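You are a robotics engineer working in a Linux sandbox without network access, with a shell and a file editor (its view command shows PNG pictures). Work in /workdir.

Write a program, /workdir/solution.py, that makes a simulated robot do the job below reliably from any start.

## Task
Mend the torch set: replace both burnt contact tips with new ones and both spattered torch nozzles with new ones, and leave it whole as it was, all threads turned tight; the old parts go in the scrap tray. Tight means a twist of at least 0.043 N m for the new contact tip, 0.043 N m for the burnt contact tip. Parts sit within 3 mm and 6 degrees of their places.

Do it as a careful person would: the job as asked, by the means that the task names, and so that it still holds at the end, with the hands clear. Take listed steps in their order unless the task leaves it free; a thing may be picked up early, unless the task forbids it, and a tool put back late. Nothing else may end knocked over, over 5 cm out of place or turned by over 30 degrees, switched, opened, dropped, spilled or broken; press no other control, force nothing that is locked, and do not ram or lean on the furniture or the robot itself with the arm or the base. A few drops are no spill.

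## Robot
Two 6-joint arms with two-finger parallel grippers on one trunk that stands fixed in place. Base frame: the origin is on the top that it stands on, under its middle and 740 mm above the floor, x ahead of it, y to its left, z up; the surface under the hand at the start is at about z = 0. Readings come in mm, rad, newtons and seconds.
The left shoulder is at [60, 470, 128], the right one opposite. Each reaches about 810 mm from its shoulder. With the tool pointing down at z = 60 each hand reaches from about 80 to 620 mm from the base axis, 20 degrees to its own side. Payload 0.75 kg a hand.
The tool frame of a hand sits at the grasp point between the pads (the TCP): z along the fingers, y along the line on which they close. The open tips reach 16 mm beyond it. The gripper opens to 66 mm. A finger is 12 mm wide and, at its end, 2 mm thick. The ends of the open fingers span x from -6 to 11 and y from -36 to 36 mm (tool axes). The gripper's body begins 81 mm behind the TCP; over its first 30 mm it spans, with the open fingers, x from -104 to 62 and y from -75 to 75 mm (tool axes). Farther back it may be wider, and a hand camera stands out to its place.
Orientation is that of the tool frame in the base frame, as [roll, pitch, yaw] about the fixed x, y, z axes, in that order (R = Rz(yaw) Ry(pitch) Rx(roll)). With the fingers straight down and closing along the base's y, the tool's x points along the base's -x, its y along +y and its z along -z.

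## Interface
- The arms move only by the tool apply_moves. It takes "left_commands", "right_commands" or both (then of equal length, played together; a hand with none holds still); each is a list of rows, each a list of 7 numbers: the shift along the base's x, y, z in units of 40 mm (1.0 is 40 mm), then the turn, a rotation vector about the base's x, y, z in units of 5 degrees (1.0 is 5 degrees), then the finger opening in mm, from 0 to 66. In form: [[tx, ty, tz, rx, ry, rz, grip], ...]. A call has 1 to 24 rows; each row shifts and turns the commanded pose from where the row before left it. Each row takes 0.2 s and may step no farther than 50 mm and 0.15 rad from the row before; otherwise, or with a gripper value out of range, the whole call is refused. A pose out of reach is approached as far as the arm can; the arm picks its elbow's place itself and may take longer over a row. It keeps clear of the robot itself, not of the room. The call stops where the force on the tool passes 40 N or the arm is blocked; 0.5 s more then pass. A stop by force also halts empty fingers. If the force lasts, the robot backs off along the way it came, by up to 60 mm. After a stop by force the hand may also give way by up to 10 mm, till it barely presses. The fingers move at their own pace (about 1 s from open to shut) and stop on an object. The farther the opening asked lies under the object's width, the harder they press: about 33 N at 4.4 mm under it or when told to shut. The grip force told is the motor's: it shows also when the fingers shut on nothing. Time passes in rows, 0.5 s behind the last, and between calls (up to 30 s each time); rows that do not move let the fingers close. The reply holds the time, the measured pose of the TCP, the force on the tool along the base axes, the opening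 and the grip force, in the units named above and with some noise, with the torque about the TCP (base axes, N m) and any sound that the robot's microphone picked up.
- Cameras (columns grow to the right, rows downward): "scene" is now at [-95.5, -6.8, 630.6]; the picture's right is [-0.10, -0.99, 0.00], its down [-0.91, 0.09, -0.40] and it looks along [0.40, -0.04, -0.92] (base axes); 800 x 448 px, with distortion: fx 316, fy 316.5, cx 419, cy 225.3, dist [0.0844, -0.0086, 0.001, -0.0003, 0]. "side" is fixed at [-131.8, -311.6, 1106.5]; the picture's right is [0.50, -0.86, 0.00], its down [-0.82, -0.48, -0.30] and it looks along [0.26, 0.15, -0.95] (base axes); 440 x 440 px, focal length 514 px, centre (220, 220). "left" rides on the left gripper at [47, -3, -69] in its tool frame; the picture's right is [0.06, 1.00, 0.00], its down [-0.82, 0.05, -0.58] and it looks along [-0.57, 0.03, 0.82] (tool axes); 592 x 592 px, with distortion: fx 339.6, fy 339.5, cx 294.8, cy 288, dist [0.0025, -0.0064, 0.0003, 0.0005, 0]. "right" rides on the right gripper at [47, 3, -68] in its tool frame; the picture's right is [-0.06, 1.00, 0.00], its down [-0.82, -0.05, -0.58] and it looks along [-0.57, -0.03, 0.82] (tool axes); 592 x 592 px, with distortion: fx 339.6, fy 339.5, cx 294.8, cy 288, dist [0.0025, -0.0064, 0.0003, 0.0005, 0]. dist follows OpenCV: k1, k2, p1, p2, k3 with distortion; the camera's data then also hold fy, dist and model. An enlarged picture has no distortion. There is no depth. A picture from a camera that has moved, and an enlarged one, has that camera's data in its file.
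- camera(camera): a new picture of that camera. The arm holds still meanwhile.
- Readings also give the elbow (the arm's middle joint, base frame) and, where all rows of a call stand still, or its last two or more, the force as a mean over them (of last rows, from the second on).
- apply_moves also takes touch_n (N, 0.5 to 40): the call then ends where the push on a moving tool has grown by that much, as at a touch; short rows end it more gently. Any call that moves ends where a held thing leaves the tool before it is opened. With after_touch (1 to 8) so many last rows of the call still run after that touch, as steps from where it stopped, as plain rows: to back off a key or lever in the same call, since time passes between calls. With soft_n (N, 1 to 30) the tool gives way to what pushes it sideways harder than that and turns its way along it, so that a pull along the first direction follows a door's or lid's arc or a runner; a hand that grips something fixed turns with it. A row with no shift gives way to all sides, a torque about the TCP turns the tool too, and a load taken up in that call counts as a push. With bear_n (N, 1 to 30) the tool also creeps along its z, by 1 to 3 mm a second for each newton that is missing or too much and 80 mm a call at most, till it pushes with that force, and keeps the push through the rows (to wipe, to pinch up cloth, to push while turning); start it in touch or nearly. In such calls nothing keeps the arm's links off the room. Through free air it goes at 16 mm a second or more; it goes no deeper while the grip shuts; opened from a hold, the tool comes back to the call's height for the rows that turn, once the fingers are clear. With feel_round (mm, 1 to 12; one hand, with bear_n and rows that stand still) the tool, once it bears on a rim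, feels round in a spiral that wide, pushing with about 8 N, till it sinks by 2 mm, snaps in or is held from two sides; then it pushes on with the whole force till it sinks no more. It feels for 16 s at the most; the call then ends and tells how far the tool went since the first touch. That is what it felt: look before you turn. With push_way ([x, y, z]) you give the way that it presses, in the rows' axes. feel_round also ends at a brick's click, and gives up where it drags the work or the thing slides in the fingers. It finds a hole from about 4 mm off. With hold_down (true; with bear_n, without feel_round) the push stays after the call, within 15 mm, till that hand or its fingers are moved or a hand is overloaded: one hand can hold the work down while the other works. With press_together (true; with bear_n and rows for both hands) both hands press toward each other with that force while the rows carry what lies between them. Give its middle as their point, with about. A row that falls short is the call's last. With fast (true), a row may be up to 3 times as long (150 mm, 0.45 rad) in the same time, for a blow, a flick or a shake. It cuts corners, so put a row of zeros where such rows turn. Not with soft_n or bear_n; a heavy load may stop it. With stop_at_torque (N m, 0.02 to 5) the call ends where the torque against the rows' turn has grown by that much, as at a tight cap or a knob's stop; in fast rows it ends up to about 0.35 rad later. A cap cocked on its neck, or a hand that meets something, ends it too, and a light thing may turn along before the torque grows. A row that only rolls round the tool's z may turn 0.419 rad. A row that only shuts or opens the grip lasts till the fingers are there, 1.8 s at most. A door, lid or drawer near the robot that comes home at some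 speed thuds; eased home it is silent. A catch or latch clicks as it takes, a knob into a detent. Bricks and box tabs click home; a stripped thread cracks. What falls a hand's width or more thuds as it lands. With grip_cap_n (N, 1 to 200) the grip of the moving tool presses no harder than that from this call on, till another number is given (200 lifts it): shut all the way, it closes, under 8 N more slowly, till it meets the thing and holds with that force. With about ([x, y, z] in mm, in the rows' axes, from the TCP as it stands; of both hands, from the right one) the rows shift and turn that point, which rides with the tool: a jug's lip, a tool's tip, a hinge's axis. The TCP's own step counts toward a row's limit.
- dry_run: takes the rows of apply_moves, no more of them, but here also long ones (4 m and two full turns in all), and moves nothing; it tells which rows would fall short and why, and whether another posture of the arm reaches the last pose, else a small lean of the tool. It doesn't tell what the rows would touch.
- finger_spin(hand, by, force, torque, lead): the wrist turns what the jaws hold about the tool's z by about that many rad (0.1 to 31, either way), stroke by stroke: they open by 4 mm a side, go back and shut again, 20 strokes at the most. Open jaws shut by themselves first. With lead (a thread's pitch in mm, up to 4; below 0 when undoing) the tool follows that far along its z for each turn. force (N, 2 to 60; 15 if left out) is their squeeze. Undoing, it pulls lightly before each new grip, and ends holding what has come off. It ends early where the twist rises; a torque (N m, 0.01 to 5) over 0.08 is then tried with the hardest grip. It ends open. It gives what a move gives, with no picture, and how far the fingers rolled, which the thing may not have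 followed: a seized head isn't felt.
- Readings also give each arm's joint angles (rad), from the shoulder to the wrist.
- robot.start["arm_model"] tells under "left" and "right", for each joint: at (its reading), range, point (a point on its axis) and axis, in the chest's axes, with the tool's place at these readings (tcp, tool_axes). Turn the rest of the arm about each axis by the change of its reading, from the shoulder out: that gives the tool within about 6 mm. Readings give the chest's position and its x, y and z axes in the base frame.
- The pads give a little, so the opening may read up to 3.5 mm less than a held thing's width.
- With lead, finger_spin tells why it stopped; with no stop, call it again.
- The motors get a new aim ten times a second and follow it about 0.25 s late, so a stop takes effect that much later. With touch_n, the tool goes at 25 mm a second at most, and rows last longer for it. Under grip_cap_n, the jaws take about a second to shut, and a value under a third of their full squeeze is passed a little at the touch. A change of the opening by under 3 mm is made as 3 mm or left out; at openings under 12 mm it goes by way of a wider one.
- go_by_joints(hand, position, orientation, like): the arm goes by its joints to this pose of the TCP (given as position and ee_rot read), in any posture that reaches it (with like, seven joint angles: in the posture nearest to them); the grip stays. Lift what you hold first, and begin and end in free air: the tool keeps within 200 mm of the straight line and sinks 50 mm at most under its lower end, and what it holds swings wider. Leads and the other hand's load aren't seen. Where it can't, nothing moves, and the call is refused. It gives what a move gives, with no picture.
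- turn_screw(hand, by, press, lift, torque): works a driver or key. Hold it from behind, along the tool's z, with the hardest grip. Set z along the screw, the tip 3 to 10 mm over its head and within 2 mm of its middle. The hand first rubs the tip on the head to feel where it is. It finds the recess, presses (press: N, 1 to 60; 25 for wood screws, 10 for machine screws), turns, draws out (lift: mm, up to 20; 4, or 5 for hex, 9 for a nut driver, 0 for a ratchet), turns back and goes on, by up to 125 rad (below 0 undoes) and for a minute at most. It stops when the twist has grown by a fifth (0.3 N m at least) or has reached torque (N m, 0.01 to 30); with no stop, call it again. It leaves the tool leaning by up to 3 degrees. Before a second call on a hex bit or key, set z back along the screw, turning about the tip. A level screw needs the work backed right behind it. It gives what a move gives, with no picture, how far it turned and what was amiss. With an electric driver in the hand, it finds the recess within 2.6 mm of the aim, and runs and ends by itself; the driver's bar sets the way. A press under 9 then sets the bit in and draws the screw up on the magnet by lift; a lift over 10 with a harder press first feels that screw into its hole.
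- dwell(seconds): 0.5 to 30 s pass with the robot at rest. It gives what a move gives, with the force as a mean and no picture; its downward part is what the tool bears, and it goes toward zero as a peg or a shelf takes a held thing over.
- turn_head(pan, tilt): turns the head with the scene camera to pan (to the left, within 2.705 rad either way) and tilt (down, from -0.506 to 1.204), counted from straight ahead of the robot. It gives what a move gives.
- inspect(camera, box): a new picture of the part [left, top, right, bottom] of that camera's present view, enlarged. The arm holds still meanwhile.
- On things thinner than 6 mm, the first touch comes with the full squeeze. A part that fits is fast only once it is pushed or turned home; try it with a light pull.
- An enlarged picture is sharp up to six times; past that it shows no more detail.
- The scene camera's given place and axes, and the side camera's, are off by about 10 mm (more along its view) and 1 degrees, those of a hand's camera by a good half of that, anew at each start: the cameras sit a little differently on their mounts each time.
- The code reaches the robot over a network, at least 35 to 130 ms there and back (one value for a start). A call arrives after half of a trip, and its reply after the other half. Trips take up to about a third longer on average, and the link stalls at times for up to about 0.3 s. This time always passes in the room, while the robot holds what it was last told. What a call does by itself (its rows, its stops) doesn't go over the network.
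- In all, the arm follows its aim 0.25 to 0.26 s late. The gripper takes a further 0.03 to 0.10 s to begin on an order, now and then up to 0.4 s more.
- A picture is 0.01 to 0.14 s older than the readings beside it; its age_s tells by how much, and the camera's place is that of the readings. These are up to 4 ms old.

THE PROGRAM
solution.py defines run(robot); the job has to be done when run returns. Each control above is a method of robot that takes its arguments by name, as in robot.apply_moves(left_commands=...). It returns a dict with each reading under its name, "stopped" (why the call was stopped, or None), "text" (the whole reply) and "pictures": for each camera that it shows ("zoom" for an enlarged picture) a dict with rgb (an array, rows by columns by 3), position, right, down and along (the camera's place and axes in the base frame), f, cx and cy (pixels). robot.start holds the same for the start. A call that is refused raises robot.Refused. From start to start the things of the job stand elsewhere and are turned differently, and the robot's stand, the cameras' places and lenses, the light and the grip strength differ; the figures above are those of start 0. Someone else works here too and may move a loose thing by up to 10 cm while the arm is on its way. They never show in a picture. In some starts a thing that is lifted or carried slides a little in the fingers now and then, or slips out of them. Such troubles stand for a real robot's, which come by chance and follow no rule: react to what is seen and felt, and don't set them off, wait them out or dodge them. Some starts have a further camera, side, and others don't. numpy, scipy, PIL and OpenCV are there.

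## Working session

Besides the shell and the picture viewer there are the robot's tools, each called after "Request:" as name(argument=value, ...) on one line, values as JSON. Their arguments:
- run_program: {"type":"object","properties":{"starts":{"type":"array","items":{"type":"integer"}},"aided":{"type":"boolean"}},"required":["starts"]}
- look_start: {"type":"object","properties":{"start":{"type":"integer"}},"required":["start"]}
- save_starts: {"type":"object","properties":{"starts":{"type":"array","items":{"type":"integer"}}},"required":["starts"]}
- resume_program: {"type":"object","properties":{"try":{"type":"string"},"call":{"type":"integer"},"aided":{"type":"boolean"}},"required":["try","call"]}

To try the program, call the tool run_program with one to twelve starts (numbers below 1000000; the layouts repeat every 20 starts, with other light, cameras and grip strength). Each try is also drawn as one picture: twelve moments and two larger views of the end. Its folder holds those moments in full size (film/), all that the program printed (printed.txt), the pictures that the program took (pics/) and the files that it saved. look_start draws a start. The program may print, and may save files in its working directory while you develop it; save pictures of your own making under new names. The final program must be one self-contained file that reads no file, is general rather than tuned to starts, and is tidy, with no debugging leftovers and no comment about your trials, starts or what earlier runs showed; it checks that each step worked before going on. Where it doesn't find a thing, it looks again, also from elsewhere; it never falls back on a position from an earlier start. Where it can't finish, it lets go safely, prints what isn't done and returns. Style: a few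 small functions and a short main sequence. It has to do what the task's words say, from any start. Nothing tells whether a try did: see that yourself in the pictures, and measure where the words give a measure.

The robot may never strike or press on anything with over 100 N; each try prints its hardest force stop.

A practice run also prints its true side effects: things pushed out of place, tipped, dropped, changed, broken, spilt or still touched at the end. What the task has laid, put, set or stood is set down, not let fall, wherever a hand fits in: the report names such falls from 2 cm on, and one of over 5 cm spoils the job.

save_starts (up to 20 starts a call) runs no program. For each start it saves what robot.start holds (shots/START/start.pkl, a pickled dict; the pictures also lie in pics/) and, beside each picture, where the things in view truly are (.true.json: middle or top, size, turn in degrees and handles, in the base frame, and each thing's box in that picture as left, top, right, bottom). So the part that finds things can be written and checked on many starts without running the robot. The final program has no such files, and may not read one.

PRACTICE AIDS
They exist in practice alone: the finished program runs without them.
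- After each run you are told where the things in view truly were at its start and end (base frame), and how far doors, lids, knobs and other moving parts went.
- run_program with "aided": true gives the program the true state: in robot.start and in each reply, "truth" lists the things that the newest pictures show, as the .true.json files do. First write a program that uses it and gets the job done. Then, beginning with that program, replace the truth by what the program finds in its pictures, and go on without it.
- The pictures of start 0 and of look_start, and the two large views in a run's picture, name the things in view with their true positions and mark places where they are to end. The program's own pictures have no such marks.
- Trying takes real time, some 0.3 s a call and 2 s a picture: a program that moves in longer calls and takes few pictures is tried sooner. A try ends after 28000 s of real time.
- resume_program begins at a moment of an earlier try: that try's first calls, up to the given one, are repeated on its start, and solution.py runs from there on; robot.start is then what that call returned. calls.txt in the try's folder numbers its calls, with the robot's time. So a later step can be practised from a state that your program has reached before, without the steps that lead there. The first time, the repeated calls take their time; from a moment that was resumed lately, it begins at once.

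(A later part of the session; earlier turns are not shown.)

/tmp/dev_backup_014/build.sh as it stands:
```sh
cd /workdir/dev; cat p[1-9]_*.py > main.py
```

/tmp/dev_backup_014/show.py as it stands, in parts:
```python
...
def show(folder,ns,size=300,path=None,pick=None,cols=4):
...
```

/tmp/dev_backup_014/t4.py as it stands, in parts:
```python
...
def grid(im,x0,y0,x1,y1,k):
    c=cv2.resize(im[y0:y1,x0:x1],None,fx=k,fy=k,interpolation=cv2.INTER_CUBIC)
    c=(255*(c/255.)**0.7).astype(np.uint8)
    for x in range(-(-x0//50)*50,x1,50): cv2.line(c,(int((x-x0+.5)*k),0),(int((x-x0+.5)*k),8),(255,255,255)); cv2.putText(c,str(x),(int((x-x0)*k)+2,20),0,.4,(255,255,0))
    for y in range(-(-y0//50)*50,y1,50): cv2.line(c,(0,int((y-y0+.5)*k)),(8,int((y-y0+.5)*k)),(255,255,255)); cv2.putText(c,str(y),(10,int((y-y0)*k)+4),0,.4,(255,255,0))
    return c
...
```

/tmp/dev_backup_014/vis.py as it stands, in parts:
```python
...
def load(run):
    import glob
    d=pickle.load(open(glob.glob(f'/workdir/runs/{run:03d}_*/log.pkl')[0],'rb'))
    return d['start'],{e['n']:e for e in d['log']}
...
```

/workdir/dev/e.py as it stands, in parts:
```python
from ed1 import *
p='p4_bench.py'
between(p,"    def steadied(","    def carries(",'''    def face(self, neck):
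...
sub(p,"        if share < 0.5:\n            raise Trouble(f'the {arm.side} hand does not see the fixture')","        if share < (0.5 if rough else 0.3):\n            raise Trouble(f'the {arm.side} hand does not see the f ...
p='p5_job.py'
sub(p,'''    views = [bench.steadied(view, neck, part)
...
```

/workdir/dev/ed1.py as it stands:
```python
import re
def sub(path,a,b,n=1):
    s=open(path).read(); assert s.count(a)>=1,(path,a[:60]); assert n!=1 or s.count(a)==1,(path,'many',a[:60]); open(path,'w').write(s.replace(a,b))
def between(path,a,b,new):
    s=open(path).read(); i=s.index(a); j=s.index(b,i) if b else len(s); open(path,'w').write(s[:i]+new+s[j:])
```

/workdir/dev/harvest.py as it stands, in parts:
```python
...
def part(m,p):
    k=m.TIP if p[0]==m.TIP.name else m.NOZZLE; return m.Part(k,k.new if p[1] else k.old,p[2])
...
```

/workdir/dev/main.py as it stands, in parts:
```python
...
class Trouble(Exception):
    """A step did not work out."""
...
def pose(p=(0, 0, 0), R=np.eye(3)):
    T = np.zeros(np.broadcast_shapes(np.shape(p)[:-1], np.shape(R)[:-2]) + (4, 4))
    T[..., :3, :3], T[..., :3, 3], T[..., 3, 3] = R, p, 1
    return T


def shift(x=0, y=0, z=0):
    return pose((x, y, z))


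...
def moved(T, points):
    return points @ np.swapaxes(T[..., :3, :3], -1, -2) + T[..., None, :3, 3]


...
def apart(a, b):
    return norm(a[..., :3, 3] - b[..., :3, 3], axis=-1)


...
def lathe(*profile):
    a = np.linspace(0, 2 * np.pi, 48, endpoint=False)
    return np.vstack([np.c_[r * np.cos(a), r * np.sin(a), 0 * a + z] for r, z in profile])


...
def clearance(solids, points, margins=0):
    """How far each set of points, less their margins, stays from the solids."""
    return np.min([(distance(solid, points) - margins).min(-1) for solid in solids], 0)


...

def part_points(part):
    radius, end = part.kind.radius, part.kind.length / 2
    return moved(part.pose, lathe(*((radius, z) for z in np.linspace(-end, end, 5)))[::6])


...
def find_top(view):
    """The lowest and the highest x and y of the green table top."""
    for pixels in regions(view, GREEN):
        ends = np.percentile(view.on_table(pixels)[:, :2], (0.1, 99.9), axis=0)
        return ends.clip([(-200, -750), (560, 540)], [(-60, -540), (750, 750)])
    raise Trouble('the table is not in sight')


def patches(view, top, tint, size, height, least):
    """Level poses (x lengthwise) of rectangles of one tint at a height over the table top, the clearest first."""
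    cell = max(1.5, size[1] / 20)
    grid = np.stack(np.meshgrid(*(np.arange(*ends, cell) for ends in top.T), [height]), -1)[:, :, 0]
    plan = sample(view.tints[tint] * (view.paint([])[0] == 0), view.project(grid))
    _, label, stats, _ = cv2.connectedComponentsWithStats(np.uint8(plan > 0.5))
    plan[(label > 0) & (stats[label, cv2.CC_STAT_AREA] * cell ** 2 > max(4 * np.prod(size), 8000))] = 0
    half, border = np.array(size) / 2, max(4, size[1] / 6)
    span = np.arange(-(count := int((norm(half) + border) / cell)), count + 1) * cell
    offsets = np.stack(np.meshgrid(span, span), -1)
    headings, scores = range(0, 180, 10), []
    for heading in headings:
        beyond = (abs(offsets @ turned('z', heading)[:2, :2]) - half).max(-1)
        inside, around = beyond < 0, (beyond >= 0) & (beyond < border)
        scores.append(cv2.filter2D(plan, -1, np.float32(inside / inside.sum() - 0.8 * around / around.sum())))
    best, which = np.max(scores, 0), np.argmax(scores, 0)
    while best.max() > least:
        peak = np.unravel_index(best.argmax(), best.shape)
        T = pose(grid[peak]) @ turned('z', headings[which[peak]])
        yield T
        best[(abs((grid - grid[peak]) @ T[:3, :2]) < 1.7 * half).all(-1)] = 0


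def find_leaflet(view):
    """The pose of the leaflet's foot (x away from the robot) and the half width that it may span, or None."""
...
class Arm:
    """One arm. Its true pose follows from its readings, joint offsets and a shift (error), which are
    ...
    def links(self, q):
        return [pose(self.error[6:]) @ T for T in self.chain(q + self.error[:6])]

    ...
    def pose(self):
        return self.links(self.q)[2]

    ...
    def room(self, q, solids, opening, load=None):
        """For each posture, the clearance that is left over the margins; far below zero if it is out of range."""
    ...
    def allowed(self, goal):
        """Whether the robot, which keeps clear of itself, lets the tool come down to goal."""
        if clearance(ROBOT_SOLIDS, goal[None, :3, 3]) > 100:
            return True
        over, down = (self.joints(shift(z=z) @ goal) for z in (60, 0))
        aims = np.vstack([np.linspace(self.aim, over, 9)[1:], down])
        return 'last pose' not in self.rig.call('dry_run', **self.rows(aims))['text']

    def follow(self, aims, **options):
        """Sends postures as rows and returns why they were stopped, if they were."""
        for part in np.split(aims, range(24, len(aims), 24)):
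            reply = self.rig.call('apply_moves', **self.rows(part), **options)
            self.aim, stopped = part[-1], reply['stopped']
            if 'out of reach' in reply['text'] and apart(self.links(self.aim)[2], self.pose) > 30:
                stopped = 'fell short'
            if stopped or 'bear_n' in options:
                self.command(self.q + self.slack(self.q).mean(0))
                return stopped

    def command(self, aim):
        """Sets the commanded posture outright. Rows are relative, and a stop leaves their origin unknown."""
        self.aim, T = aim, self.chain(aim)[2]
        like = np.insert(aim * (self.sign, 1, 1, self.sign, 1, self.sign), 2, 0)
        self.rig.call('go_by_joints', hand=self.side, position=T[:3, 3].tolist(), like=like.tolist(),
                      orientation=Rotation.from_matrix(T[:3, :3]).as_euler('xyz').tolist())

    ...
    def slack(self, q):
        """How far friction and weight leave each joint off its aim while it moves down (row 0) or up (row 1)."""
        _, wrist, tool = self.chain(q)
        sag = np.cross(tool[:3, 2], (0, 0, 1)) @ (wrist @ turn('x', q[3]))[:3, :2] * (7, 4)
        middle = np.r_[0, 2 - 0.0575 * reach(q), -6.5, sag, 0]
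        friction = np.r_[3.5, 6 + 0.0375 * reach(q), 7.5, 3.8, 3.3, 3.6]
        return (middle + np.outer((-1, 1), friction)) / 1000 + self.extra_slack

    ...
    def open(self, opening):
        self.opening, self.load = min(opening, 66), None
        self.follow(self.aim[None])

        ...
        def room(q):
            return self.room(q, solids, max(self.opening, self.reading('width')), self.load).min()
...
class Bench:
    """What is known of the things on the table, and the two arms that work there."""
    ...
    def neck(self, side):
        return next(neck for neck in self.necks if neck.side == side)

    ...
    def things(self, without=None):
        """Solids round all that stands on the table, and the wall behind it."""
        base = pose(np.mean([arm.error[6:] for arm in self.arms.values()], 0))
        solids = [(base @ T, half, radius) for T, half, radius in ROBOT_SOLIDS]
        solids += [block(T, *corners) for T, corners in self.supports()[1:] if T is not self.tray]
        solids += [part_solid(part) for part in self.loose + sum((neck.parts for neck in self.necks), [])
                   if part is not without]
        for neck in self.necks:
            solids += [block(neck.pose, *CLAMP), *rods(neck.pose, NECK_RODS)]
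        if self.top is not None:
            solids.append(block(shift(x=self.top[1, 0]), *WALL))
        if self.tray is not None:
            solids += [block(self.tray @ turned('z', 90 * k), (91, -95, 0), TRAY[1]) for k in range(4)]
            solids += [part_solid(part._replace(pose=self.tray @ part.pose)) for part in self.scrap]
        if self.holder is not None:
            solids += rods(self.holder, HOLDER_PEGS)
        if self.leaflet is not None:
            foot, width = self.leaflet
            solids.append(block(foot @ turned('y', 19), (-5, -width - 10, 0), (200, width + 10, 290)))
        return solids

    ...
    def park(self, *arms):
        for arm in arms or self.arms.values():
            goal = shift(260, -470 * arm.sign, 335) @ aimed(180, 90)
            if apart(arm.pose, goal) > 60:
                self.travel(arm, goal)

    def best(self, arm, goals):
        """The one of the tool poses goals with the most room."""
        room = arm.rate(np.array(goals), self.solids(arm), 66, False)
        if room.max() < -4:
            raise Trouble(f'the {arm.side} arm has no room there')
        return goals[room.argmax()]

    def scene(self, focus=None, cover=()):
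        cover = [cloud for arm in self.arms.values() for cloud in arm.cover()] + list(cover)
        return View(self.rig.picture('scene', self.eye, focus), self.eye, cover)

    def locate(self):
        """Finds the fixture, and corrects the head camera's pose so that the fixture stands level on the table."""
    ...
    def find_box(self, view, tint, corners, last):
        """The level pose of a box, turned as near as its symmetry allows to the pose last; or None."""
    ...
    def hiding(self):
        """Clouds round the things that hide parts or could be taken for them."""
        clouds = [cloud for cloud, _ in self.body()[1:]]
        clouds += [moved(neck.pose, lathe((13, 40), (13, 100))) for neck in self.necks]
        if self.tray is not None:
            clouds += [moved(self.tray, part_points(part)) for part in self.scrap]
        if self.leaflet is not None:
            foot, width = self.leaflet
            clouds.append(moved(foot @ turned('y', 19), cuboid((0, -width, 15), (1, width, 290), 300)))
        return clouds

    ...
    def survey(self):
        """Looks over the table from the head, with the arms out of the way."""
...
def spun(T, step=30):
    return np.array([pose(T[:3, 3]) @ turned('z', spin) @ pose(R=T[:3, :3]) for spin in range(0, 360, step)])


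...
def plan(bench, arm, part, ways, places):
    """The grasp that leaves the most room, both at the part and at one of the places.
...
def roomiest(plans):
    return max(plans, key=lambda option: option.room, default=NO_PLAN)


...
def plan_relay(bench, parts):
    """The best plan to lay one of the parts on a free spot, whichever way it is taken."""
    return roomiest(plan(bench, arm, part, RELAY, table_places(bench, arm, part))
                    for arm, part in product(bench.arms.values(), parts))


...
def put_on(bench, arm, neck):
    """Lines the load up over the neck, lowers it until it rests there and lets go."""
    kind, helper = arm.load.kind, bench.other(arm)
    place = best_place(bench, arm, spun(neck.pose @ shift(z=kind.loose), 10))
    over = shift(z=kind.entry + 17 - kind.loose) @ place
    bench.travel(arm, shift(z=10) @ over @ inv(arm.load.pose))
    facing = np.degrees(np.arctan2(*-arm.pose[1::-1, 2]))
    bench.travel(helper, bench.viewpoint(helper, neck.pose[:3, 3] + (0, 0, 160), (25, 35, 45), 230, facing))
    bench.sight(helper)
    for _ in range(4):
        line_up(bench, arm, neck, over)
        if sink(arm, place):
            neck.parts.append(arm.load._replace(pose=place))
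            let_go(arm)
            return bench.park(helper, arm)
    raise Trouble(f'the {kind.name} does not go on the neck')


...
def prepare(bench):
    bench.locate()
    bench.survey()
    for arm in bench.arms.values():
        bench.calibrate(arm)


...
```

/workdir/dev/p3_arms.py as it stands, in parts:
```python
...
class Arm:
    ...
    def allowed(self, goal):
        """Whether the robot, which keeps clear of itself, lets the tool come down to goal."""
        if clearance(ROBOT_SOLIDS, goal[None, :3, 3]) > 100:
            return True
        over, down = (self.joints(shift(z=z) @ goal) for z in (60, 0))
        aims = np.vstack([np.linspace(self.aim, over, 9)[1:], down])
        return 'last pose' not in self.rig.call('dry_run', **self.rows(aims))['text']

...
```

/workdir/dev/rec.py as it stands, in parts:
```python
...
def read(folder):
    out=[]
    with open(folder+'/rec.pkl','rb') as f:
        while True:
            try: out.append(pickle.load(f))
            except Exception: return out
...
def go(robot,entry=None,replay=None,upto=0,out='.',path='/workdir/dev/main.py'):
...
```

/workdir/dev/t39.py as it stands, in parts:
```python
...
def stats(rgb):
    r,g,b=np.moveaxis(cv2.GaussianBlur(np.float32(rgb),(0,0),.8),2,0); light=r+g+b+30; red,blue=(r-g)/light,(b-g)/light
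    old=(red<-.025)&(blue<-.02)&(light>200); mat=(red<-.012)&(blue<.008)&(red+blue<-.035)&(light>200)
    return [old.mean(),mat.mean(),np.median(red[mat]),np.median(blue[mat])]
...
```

View /workdir/dev/m.png

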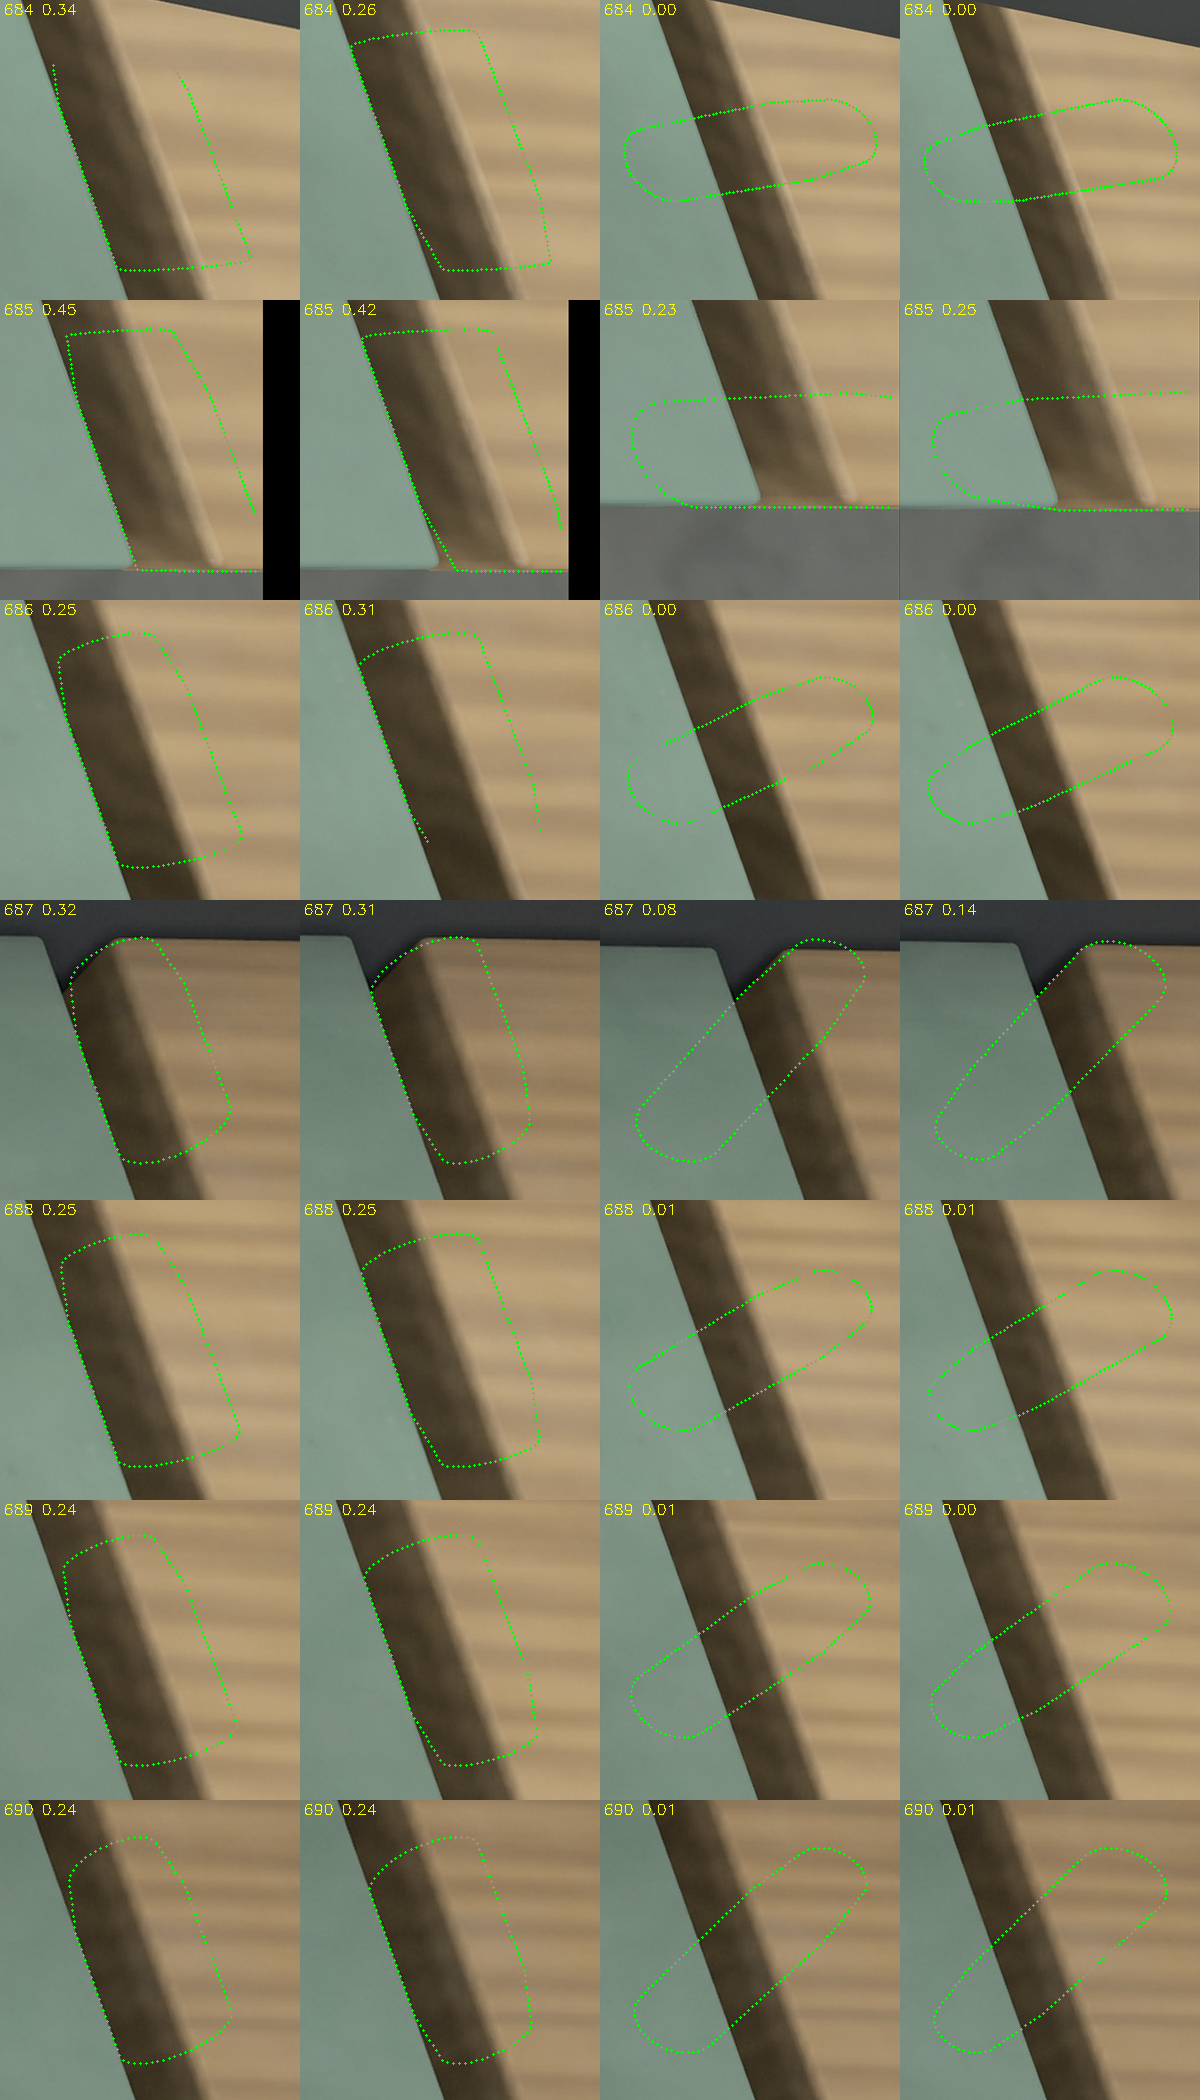

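```bash
cd /workdir/dev; awk '$1>=691 && $1<=713' ../runs/020_start94/log.txt | cut -c1-130 | awk '{ if ($3=="fit" && $4<0.5) next; print}'; sed -n '692,714p' ../runs/020_start94/calls.txt | awk '{print $4}' | uniq -c; python - <<'E'
import rec
R=rec.read('/workdir/runs/020_start94')
for n in (700,701,705,713,714,720): print(n,R[n][0],R[n][2]['text'][:250])
E
```

```text
691 t943   fit 0.57 [ 0.7 -0.   0.1  0.  -0.   0. ] at [156.5  10.9  -0.1]
691 t943   > search 
699 t943    > travel right [ 238.8 -256.2  202.2] z [ 0.   0.7 -0.7] q [ 0.4 -0.5  2.4  0.8  1.1  1.7]
702 t955     glide r [ 238.8 -256.2  202.2] miss [ 0.4  0.6 -0.2] 0.2 dq [ 1.  1.  1.  3. -4. -4.] F [0.6, -0.1, -0.2]
704 t955    fit 0.59 [  9.8  -4.7 -15.3   4.8 -33.9   0. ] at [61.1 27.1  7.8]
704 t955    fit 0.73 [-13.3  -5.9  21.1   2.7 -31.9   0. ] at [65.3 21.8  6.6]
704 t955    > travel right [ 260. -470.  335.] z [-0.  0. -1.] q [ 0.  -0.5  1.7 -0.   2.   0. ]
707 t961     glide r [ 260. -470.  335.] miss [-0.2  0.1 -0.8] 0.3 dq [-2.  1.  2.  3.  1. -0.] F [0.0, -0.2, -1.5]
713 t961   plan none
      1 camera
      7 inspect
      1 apply_moves
      1 go_by_joints
      1 apply_moves
      1 camera
      1 inspect
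      1 apply_moves
      1 go_by_joints
      1 apply_moves
      7 dry_run
700 apply_moves time: 952.5
left_position: [247.9, 474.2, 334.8]
left_ee_rot: [-3.135, 0.014, -3.134]
left_contact_force: [-0.3, -0.5, 0.9]
left_ft_torque: [0.0, 0.0, -0.05]
left_width: 29.6
left_gripper_force: 0.1
left_joint angles: [-0.03, -0.501, 0.0, 1.679, 0.00
701 go_by_joints time: 953.3
left_position: [247.9, 474.2, 334.8]
left_ee_rot: [-3.135, 0.014, -3.134]
left_contact_force: [-0.3, -0.3, 0.2]
left_ft_torque: [0.02, -0.02, 0.02]
left_width: 29.6
left_gripper_force: 0.1
left_joint angles: [-0.03, -0.501, 0.0, 1.679, 0.
705 apply_moves time: 959.0
left_position: [247.9, 474.2, 334.8]
left_ee_rot: [-3.135, 0.014, -3.134]
left_contact_force: [0.2, -0.3, 0.3]
left_ft_torque: [0.03, -0.02, 0.0]
left_width: 29.6
left_gripper_force: 0.1
left_joint angles: [-0.03, -0.501, 0.0, 1.679, 0.00
713 dry_run left hand would fall short: row 9 (row 9: the arm would meet the robot's body; short by 34.0 mm and 0.0 rad; no clear posture reaches the last pose from here)
714 dry_run right hand would fall short: row 9 (row 9: the arm would meet the robot's body; short by 34.0 mm and 0.0 rad; no clear posture reaches the last pose from here; it does with the tool turned by [-0.105, 0.244, 0.0] rad about the base axes)
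720 dry_run right hand would fall short: row 9 (row 9: the arm would meet the robot's body; short by 39.0 mm and 0.0 rad; no clear posture reaches the last pose from here)
```

```bash
cd /workdir/dev; python - <<'E'
from show import show
show('/workdir/runs/020_start94',[704],size=400)
E
```

```text
renew: no hand fits in at the nozzle
```

View /workdir/dev/m.png

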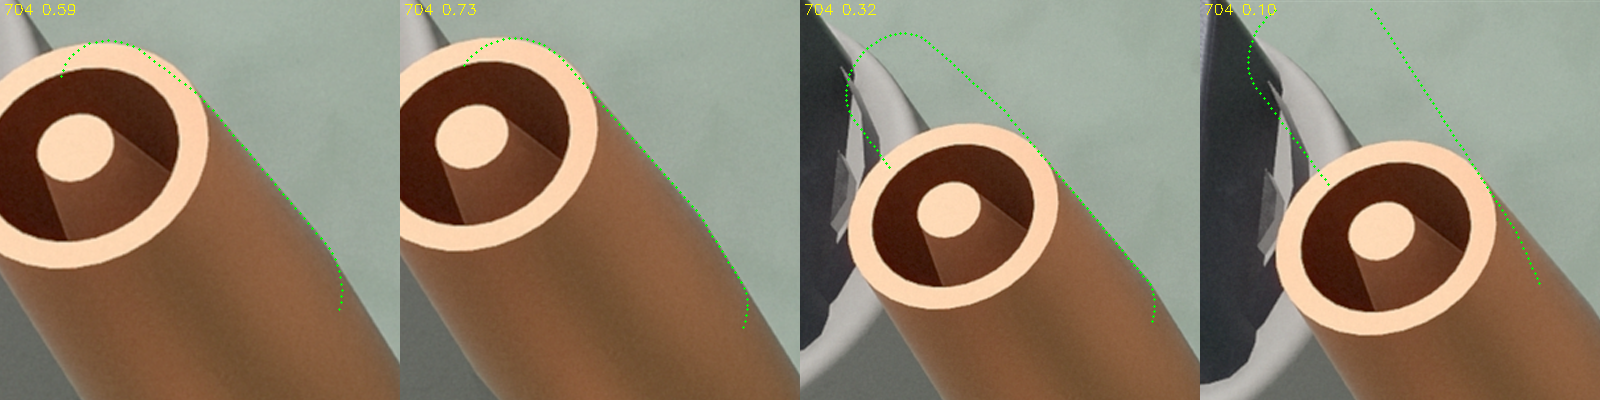

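```bash
cd /workdir/dev; python - <<'E'
from ed1 import sub, between
sub('p1_shapes.py','''def part_points(part):
    radius, end = part.kind.radius, part.kind.length / 2
''','''def part_points(part, spare=0):
    radius, end = part.kind.radius + spare, part.kind.length / 2 + spare
''')
sub('p4_bench.py','''        clouds += [moved(neck.pose, lathe((13, 40), (13, 100))) for neck in self.necks]
''','''        for neck in self.necks:
            clouds += [moved(neck.pose, lathe((13, 40), (13, 100))), *(part_points(part, 5) for part in neck.parts)]
''')
sub('p2_see.py','''    grid = np.stack(np.meshgrid(*(np.arange(*ends, cell) for ends in top.T), [height]), -1)[:, :, 0]
''','''    grid = np.stack(np.meshgrid(*(np.arange(low - 90, high + 90, cell) for low, high in top.T), [height]), -1)[:, :, 0]
''')
sub('p2_see.py','''    plan[(label > 0) & (stats[label, cv2.CC_STAT_AREA] * cell ** 2 > max(4 * np.prod(size), 8000))] = 0
''','''    plan[(label > 0) & (stats[label, cv2.CC_STAT_AREA] * cell ** 2 > max(4 * np.prod(size), 8000))] = 0
    plan[((grid[..., :2] < top[0]) | (grid[..., :2] > top[1])).any(-1)] = 0
''')
sub('p5_job.py','''    if room.max() < -4:
        raise Trouble(f'the {arm.side} arm has no room to put the {arm.load.kind.name} down')
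    return places[room.argmax()]
''','''    roomy = [k for k in np.argsort(-room) if room[k] > -4]
    if not roomy:
        raise Trouble(f'the {arm.side} arm has no room to put the {arm.load.kind.name} down')
    return places[next((k for k in roomy if arm.allowed(tools[k])), roomy[0])]
''')
sub('p5_job.py',"neck.pose[:3, 3] + (0, 0, 160), (25, 35, 45), 230, facing))","neck.pose[:3, 3] + (0, 0, kind.entry), (25, 35, 45), 230, facing))")
sub('p3_arms.py','''            self.aim, stopped = part[-1], reply['stopped']
            if 'out of reach' in reply['text'] and apart(self.links(self.aim)[2], self.pose) > 30:
                stopped = 'fell short'
            if stopped or 'bear_n' in options:
                self.command(self.q + self.slack(self.q).mean(0))
                return stopped
''','''            self.aim, stopped, short = part[-1], reply['stopped'], 'out of reach' in reply['text']
            if short and apart(self.links(self.aim)[2], self.pose) > 30:
                stopped = 'fell short'
            if stopped or short or 'bear_n' in options:
                self.command(self.q + self.slack(self.q).mean(0))
            if stopped:
                return stopped
''')
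E
sh build.sh
cat > t49.py <<'E'
import rec,cv2,numpy as np,glob,pickle,time,sys
import main as m
# candidates of the first survey: how many are false
for f in sorted(glob.glob('/workdir/runs/01[78]_start*')+glob.glob('/workdir/runs/020_start*')):
    b=None
    def entry(m,R):
        b=m.Bench(R); b.locate(); b.park(); v=b.scene(); b.top=m.find_top(v)
        b.tray=b.find_box(v,m.YELLOW,m.TRAY,np.eye(4)); b.leaflet=m.find_leaflet(v); v.cover+=b.hiding()
        tr=[t for t in R.start['truth'] if 'new' in t['name']]
        o=[]
        for k in(m.NOZZLE,m.TIP):
            sp=list(m.islice(m.patches(v,b.top,m.COPPER,(k.length,2*k.radius),k.radius+3,.2),7))
            o.append(' '.join(next((t['name'][4] for t in tr if np.hypot(*(np.array(t['centre'][:2])-T[:2,3]))<38),str(T[:2,3].round().astype(int))) for T in sp))
        print(f[-11:],' | '.join(o))
    rec.go(None,entry,f,10**6,'/workdir/dev/tmp')
E
python t49.py
```

```text
017_start43 t t | c t t t t t t
017_start44 t t t | c c t t t t t
017_start45 t t [   9 -653] c | c c t t t t t
017_start48 t t c c | c c t t t t t
017_start49 t t | c c [  92 -181] t t t t
017_start50 t t | c t [249  12] t t t t
017_start54 t t t | c c t t t t t
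017_start55 t t t c | c c t t t t t
017_start56 t t | c c t t t c t
017_start57 t t [   8 -640] t | c c t t t t t
017_start58 t t [ -12 -600] c | c c t t t t t
017_start59 t t c c | c c t c t t t
018_start60 t t | c c t [ 232 -225] t t t
018_start61 t t [ -18 -640] | c c t t t t t
018_start62 t t | c c t t t t t
018_start63 t t [ -12 -592] | c t t t t t t
018_start66 t t [   9 -649] [ -63 -649] c | c c t t t t t
018_start67 t t [   9 -602] c | c c t t t c t
018_start71 t t c | c c t t t t c
018_start72 t t [  14 -597] [ -38 -591] c | c c t t t t t
018_start73 t t [  12 -591] [ -40 -591] | c c t t t t t
018_start75 t t t [  14 -594] c c | c c t t t t t
018_start78 t t c | c c t t t t t
018_start79 t t c c | c c t t t t t
020_start61 t t [  12 -640] | c c t t t t t
020_start63 t t [ -12 -592] | c t t t t t t
020_start71 t t c | c c t t t t c
020_start73 t t [  12 -592] [ -40 -592] | c c t t t t t
020_start84 t t c | c c t t t t t
020_start85 t t c | c c t t t t t
020_start86 t t | c c t t t t t
020_start87 t t c | c c t t t t c
020_start88 t c t | c c t t t t t
020_start89 t t | c c t t t t t
020_start90 t t | c t t t t t t
020_start94 t t [ -67 -652] [   9 -652] t | c c t t t t t
```

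```bash
cd /workdir/dev; python - <<'E'
import json,glob,numpy as np
for s in range(20):
    ts={}
    for f in glob.glob(f'/workdir/shots/{s}/**/*.true.json',recursive=True):
        d=json.load(open(f)); d=d if isinstance(d,list) else d.get('things',d)
        for t in d:
            if 'new' in t['name']: ts[tuple(t.get('centre',t.get('middle')))]=t['name'][4]
    print(s,[(n,tuple(map(int,c)),'sh',int(np.hypot(c[0]-60,c[1]+470)),'pole',int(np.hypot(*c[:2]))) for c,n in ts.items() if np.hypot(c[0]-60,c[1]+470)<200 or np.hypot(*c[:2])<110])
E
cat > ../solution.py <<'E'
import sys; sys.path.insert(0,'/workdir/dev')
import rec,numpy as np
def entry(m,R):
    b=m.Bench(R); m.prepare(b); b.survey()
    al=m.Arm.allowed
    for p in b.loose:
        if m.clearance(m.ROBOT_SOLIDS,p.pose[None,:3,3])<100:
            o=[]
            for dz in (0,5,10):
                m.Arm.allowed=lambda a,g:al(a,m.shift(z=-dz)@g)
                places=m.spun(b.neck('right').pose@m.shift(z=p.kind.loose),15); n=R.n
                d=m.roomiest(m.plan(b,a,p,m.DIRECT,places) for a in b.arms.values()); r=m.plan_relay(b,[p])
                o.append(f'{dz}: {d.room:.1f} {r.room:.1f} ({R.n-n})')
            print(p.kind.name,p.pose[:3,3].round(),' | '.join(o))
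def run(robot): rec.go(robot,entry)
E
```

```text
0 []
1 [('t', (103, -16, 13), 'sh', 456, 'pole', 104), ('c', (21, -317, 5), 'sh', 157, 'pole', 317)]
2 [('c', (40, -73, 5), 'sh', 397, 'pole', 83)]
3 [('t', (83, 12, 13), 'sh', 482, 'pole', 83)]
4 []
5 []
6 []
7 [('c', (31, -299, 5), 'sh', 173, 'pole', 300)]
8 []
9 []
10 []
11 [('t', (24, -323, 13), 'sh', 151, 'pole', 323)]
12 []
13 [('c', (32, -85, 5), 'sh', 386, 'pole', 90)]
14 [('c', (79, 23, 5), 'sh', 493, 'pole', 82), ('t', (83, -317, 27), 'sh', 154, 'pole', 327)]
15 [('c', (57, -305, 5), 'sh', 165, 'pole', 310)]
16 [('c', (216, -358, 5), 'sh', 192, 'pole', 418), ('t', (9, -96, 13), 'sh', 377, 'pole', 96), ('c', (48, -82, 5), 'sh', 388, 'pole', 95)]
17 []
18 []
19 [('c', (206, -350, 5), 'sh', 188, 'pole', 406)]
```

Request:
run_program(starts=[1,11,15,16,2,7], aided=true)

```text
start 1: the program ran to its end; ended at 147 s after 291 calls; force stops 0; side effects: none; picture: runs/023_start1/film.png
truly, at the start (base frame, mm): new contact tip middle [133.0, -221.0, 5.0], turned 129.0 degrees; new torch nozzle middle [103.0, -16.0, 13.0], turned -114.0 degrees; new contact tip middle [21.0, -317.0, 5.0], turned -45.0 degrees; new torch nozzle middle [274.0, -13.0, 12.0], turned -23.0 degrees; burnt contact tip middle [197.0, 15.0, 149.0], turned -90.0 degrees; burnt contact tip middle [197.0, -135.0, 149.0], turned -90.0 degrees; spattered torch nozzle middle [197.0, 15.0, 135.0], turned -90.0 degrees; spattered torch nozzle middle [197.0, -135.0, 135.0], turned -90.0 degrees; scrap tray top [177.0, 222.0, 4.0], turned -88.0 degrees; tripod work light middle [149.0, 856.0, -40.0], turned 90.0 degrees; scrap tray middle [177.0, 222.0, 15.0], turned -88.0 degrees
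truly, at the end (base frame, mm): new contact tip middle [133.0, -221.0, 5.0], turned 129.0 degrees; new torch nozzle middle [103.0, -16.0, 13.0], turned -114.0 degrees; new contact tip middle [21.0, -317.0, 5.0], turned -45.0 degrees; new torch nozzle middle [274.0, -13.0, 12.0], turned -23.0 degrees; burnt contact tip middle [197.0, 15.0, 149.0], turned -90.0 degrees; burnt contact tip middle [197.0, -135.0, 149.0], turned -90.0 degrees; spattered torch nozzle middle [197.0, 15.0, 135.0], turned -90.0 degrees; spattered torch nozzle middle [197.0, -135.0, 135.0], turned -90.0 degrees; scrap tray top [177.0, 222.0, 4.0], turned -88.0 degrees; tripod work light middle [149.0, 856.0, -40.0], turned 90.0 degrees; scrap tray middle [177.0, 222.0, 15.0], turned -88.0 degrees
nozzle [ 97. -21.  12.] 0: 4.4 4.5 (47) | 5: 4.4 4.5 (47) | 10: 4.4 4.5 (50)
contact tip [   6. -318.    5.] 0: 2.3 4.1 (29) | 5: 2.1 4.1 (32) | 10: 2.1 4.1 (32)

start 11: the program ran to its end; ended at 92 s after 136 calls; force stops 0; side effects: none; picture: runs/023_start11/film.png
truly, at the start (base frame, mm): new contact tip middle [242.0, -313.0, 5.0], turned -175.0 degrees; new torch nozzle middle [24.0, -323.0, 13.0], turned 141.0 degrees; new contact tip middle [69.0, -115.0, 5.0], turned -13.0 degrees; new torch nozzle middle [122.0, -124.0, 13.0], turned -110.0 degrees; burnt contact tip middle [197.0, 65.0, 149.0], turned -90.0 degrees; burnt contact tip middle [197.0, -85.0, 149.0], turned -90.0 degrees; spattered torch nozzle middle [197.0, 65.0, 135.0], turned -90.0 degrees; spattered torch nozzle middle [197.0, -85.0, 135.0], turned -90.0 degrees; scrap tray top [234.0, 306.0, 4.0], turned -109.0 degrees; scrap tray middle [234.0, 306.0, 15.0], turned -109.0 degrees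; torch neck leaflet middle [433.0, -60.0, 133.0], turned -105.0 degrees; tripod work light middle [149.0, 906.0, -40.0], turned 90.0 degrees
truly, at the end (base frame, mm): new contact tip middle [242.0, -313.0, 5.0], turned -175.0 degrees; new torch nozzle middle [24.0, -323.0, 13.0], turned 141.0 degrees; new contact tip middle [69.0, -115.0, 5.0], turned -13.0 degrees; new torch nozzle middle [122.0, -124.0, 13.0], turned -110.0 degrees; burnt contact tip middle [197.0, 65.0, 149.0], turned -90.0 degrees; burnt contact tip middle [197.0, -85.0, 149.0], turned -90.0 degrees; spattered torch nozzle middle [197.0, 65.0, 135.0], turned -90.0 degrees; spattered torch nozzle middle [197.0, -85.0, 135.0], turned -90.0 degrees; scrap tray top [234.0, 306.0, 4.0], turned -109.0 degrees; scrap tray middle [234.0, 306.0, 15.0], turned -109.0 degrees; tripod work light middle [149.0, 906.0, -40.0], turned 90.0 degrees
nozzle [  29. -328.   13.] 0: 4.1 4.1 (8) | 5: 4.1 4.1 (8) | 10: 4.1 4.1 (8)
contact tip [  72. -121.    5.] 0: 2.3 3.6 (20) | 5: 2.3 3.6 (20) | 10: 2.3 3.6 (20)

start 15: the program ran to its end; ended at 83 s after 178 calls; force stops 0; side effects: none; picture: runs/023_start15/film.png
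truly, at the start (base frame, mm): new contact tip middle [142.0, 44.0, 5.0], turned 131.0 degrees; new torch nozzle middle [225.0, -194.0, 13.0], turned 62.0 degrees; new contact tip middle [57.0, -305.0, 5.0], turned -167.0 degrees; new torch nozzle middle [248.0, -372.0, 13.0], turned -46.0 degrees; burnt contact tip middle [197.0, 65.0, 149.0], turned -90.0 degrees; burnt contact tip middle [197.0, -85.0, 149.0], turned -90.0 degrees; spattered torch nozzle middle [197.0, 65.0, 135.0], turned -90.0 degrees; spattered torch nozzle middle [197.0, -85.0, 135.0], turned -90.0 degrees; scrap tray top [109.0, 251.0, 4.0], turned -97.0 degrees; torch neck leaflet middle [374.0, -10.0, 133.0], turned -85.0 degrees; scrap tray middle [109.0, 251.0, 15.0], turned -97.0 degrees
truly, at the end (base frame, mm): new contact tip middle [142.0, 44.0, 5.0], turned 131.0 degrees; new torch nozzle middle [225.0, -194.0, 13.0], turned 62.0 degrees; new contact tip middle [57.0, -305.0, 5.0], turned -167.0 degrees; new torch nozzle middle [248.0, -372.0, 13.0], turned -46.0 degrees; burnt contact tip middle [197.0, 65.0, 149.0], turned -90.0 degrees; burnt contact tip middle [197.0, -85.0, 149.0], turned -90.0 degrees; spattered torch nozzle middle [197.0, 65.0, 135.0], turned -90.0 degrees; spattered torch nozzle middle [197.0, -85.0, 135.0], turned -90.0 degrees; scrap tray top [109.0, 251.0, 4.0], turned -97.0 degrees; scrap tray middle [109.0, 251.0, 15.0], turned -97.0 degrees; tripod work light middle [149.0, 906.0, -40.0], turned 90.0 degrees
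contact tip [  63. -302.    5.] 0: 2.3 4.1 (42) | 5: 2.3 4.1 (42) | 10: 2.3 4.1 (42)

start 16: the program ran to its end; ended at 141 s after 276 calls; force stops 0; side effects: none; picture: runs/023_start16/film.png
truly, at the start (base frame, mm): new contact tip middle [216.0, -358.0, 5.0], turned -51.0 degrees; new torch nozzle middle [9.0, -96.0, 13.0], turned 101.0 degrees; new contact tip middle [48.0, -82.0, 5.0], turned 136.0 degrees; new torch nozzle middle [115.0, -136.0, 22.0], turned 114.0 degrees; burnt contact tip middle [147.0, 15.0, 149.0], turned -90.0 degrees; burnt contact tip middle [147.0, -135.0, 149.0], turned -90.0 degrees; spattered torch nozzle middle [147.0, 15.0, 135.0], turned -90.0 degrees; spattered torch nozzle middle [147.0, -135.0, 135.0], turned -90.0 degrees; scrap tray top [25.0, 247.0, 4.0], turned -85.0 degrees; torch neck leaflet middle [394.0, -161.0, 133.0], turned -75.0 degrees; tripod work light middle [99.0, 856.0, -40.0], turned 90.0 degrees
truly, at the end (base frame, mm): new contact tip middle [216.0, -358.0, 5.0], turned -51.0 degrees; new torch nozzle middle [9.0, -96.0, 13.0], turned 101.0 degrees; new contact tip middle [48.0, -82.0, 5.0], turned 136.0 degrees; new torch nozzle middle [115.0, -136.0, 22.0], turned 114.0 degrees; burnt contact tip middle [147.0, 15.0, 149.0], turned -90.0 degrees; burnt contact tip middle [147.0, -135.0, 149.0], turned -90.0 degrees; spattered torch nozzle middle [147.0, 15.0, 135.0], turned -90.0 degrees; spattered torch nozzle middle [147.0, -135.0, 135.0], turned -90.0 degrees; scrap tray top [25.0, 247.0, 4.0], turned -85.0 degrees; tripod work light middle [99.0, 856.0, -40.0], turned 90.0 degrees; torch neck leaflet middle [394.0, -161.0, 133.0], turned -75.0 degrees
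nozzle [ 18. -87.  13.] 0: 3.5 3.4 (30) | 5: 3.5 3.4 (30) | 10: 3.5 3.4 (30)
contact tip [ 58. -74.   5.] 0: -6.4 1.1 (11) | 5: -6.4 1.1 (11) | 10: -6.4 1.1 (11)
contact tip [ 226. -349.    5.] 0: 2.6 4.1 (31) | 5: 2.6 4.1 (35) | 10: 2.6 4.1 (35)

start 2: the program ran to its end; ended at 132 s after 365 calls; force stops 0; side effects: none; picture: runs/023_start2/film.png
truly, at the start (base frame, mm): new contact tip middle [53.0, -249.0, 5.0], turned 101.0 degrees; new torch nozzle middle [115.0, -84.0, 13.0], turned -107.0 degrees; new contact tip middle [40.0, -73.0, 5.0], turned -140.0 degrees; new torch nozzle middle [24.0, -185.0, 13.0], turned -173.0 degrees; burnt contact tip middle [197.0, 15.0, 149.0], turned -90.0 degrees; burnt contact tip middle [197.0, -135.0, 149.0], turned -90.0 degrees; spattered torch nozzle middle [197.0, 15.0, 135.0], turned -90.0 degrees; spattered torch nozzle middle [197.0, -135.0, 135.0], turned -90.0 degrees; scrap tray top [104.0, 196.0, 4.0], turned -67.0 degrees; tripod work light middle [149.0, 856.0, -40.0], turned 90.0 degrees
truly, at the end (base frame, mm): new contact tip middle [53.0, -249.0, 5.0], turned 101.0 degrees; new torch nozzle middle [115.0, -84.0, 13.0], turned -107.0 degrees; new contact tip middle [40.0, -73.0, 5.0], turned -140.0 degrees; new torch nozzle middle [24.0, -185.0, 13.0], turned -173.0 degrees; burnt contact tip middle [197.0, 15.0, 149.0], turned -90.0 degrees; burnt contact tip middle [197.0, -135.0, 149.0], turned -90.0 degrees; spattered torch nozzle middle [197.0, 15.0, 135.0], turned -90.0 degrees; spattered torch nozzle middle [197.0, -135.0, 135.0], turned -90.0 degrees; scrap tray top [104.0, 196.0, 4.0], turned -67.0 degrees; tripod work light middle [149.0, 856.0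, -40.0], turned 90.0 degrees
nozzle [113. -88.  12.] 0: 4.1 4.5 (8) | 5: 4.1 4.5 (8) | 10: 4.1 4.5 (8)
contact tip [ 38. -75.   5.] 0: -1000.0 3.0 (94) | 5: -1000.0 3.0 (94) | 10: -1000.0 3.0 (99)

start 7: the program ran to its end; ended at 78 s after 163 calls; force stops 0; side effects: none; picture: runs/023_start7/film.png
truly, at the start (base frame, mm): new contact tip middle [107.0, -135.0, 5.0], turned -86.0 degrees; new torch nozzle middle [40.0, -166.0, 13.0], turned 66.0 degrees; new contact tip middle [31.0, -299.0, 5.0], turned -2.0 degrees; new torch nozzle middle [32.0, -237.0, 13.0], turned -161.0 degrees; burnt contact tip middle [197.0, 65.0, 149.0], turned -90.0 degrees; burnt contact tip middle [197.0, -85.0, 149.0], turned -90.0 degrees; spattered torch nozzle middle [197.0, 65.0, 135.0], turned -90.0 degrees; spattered torch nozzle middle [197.0, -85.0, 135.0], turned -90.0 degrees; scrap tray top [141.0, 252.0, 4.0], turned -80.0 degrees; scrap tray middle [141.0, 252.0, 15.0], turned -80.0 degrees; tripod work light middle [149.0, 906.0, -40.0], turned 90.0 degrees
truly, at the end (base frame, mm): new contact tip middle [107.0, -135.0, 5.0], turned -86.0 degrees; new torch nozzle middle [40.0, -166.0, 13.0], turned 66.0 degrees; new contact tip middle [31.0, -299.0, 5.0], turned -2.0 degrees; new torch nozzle middle [32.0, -237.0, 13.0], turned -161.0 degrees; burnt contact tip middle [197.0, 65.0, 149.0], turned -90.0 degrees; burnt contact tip middle [197.0, -85.0, 149.0], turned -90.0 degrees; spattered torch nozzle middle [197.0, 65.0, 135.0], turned -90.0 degrees; spattered torch nozzle middle [197.0, -85.0, 135.0], turned -90.0 degrees; scrap tray top [141.0, 252.0, 4.0], turned -80.0 degrees; scrap tray middle [141.0, 252.0,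 15.0], turned -80.0 degrees; tripod work light middle [149.0, 906.0, -40.0], turned 90.0 degrees
contact tip [  26. -296.    5.] 0: 2.6 4.2 (31) | 5: 2.6 3.9 (37) | 10: 2.3 3.9 (43)
```

```bash
cd /workdir/dev; python - <<'E'
from ed1 import sub, between
sub('p3_arms.py','for z in (60, 0))','for z in (60, -10))')
E
sh build.sh
cat > ../solution.py <<'E'
import sys; sys.path.insert(0,'/workdir/dev')
import rec
def run(robot): rec.go(robot)
E
```

```text
(no output)
```

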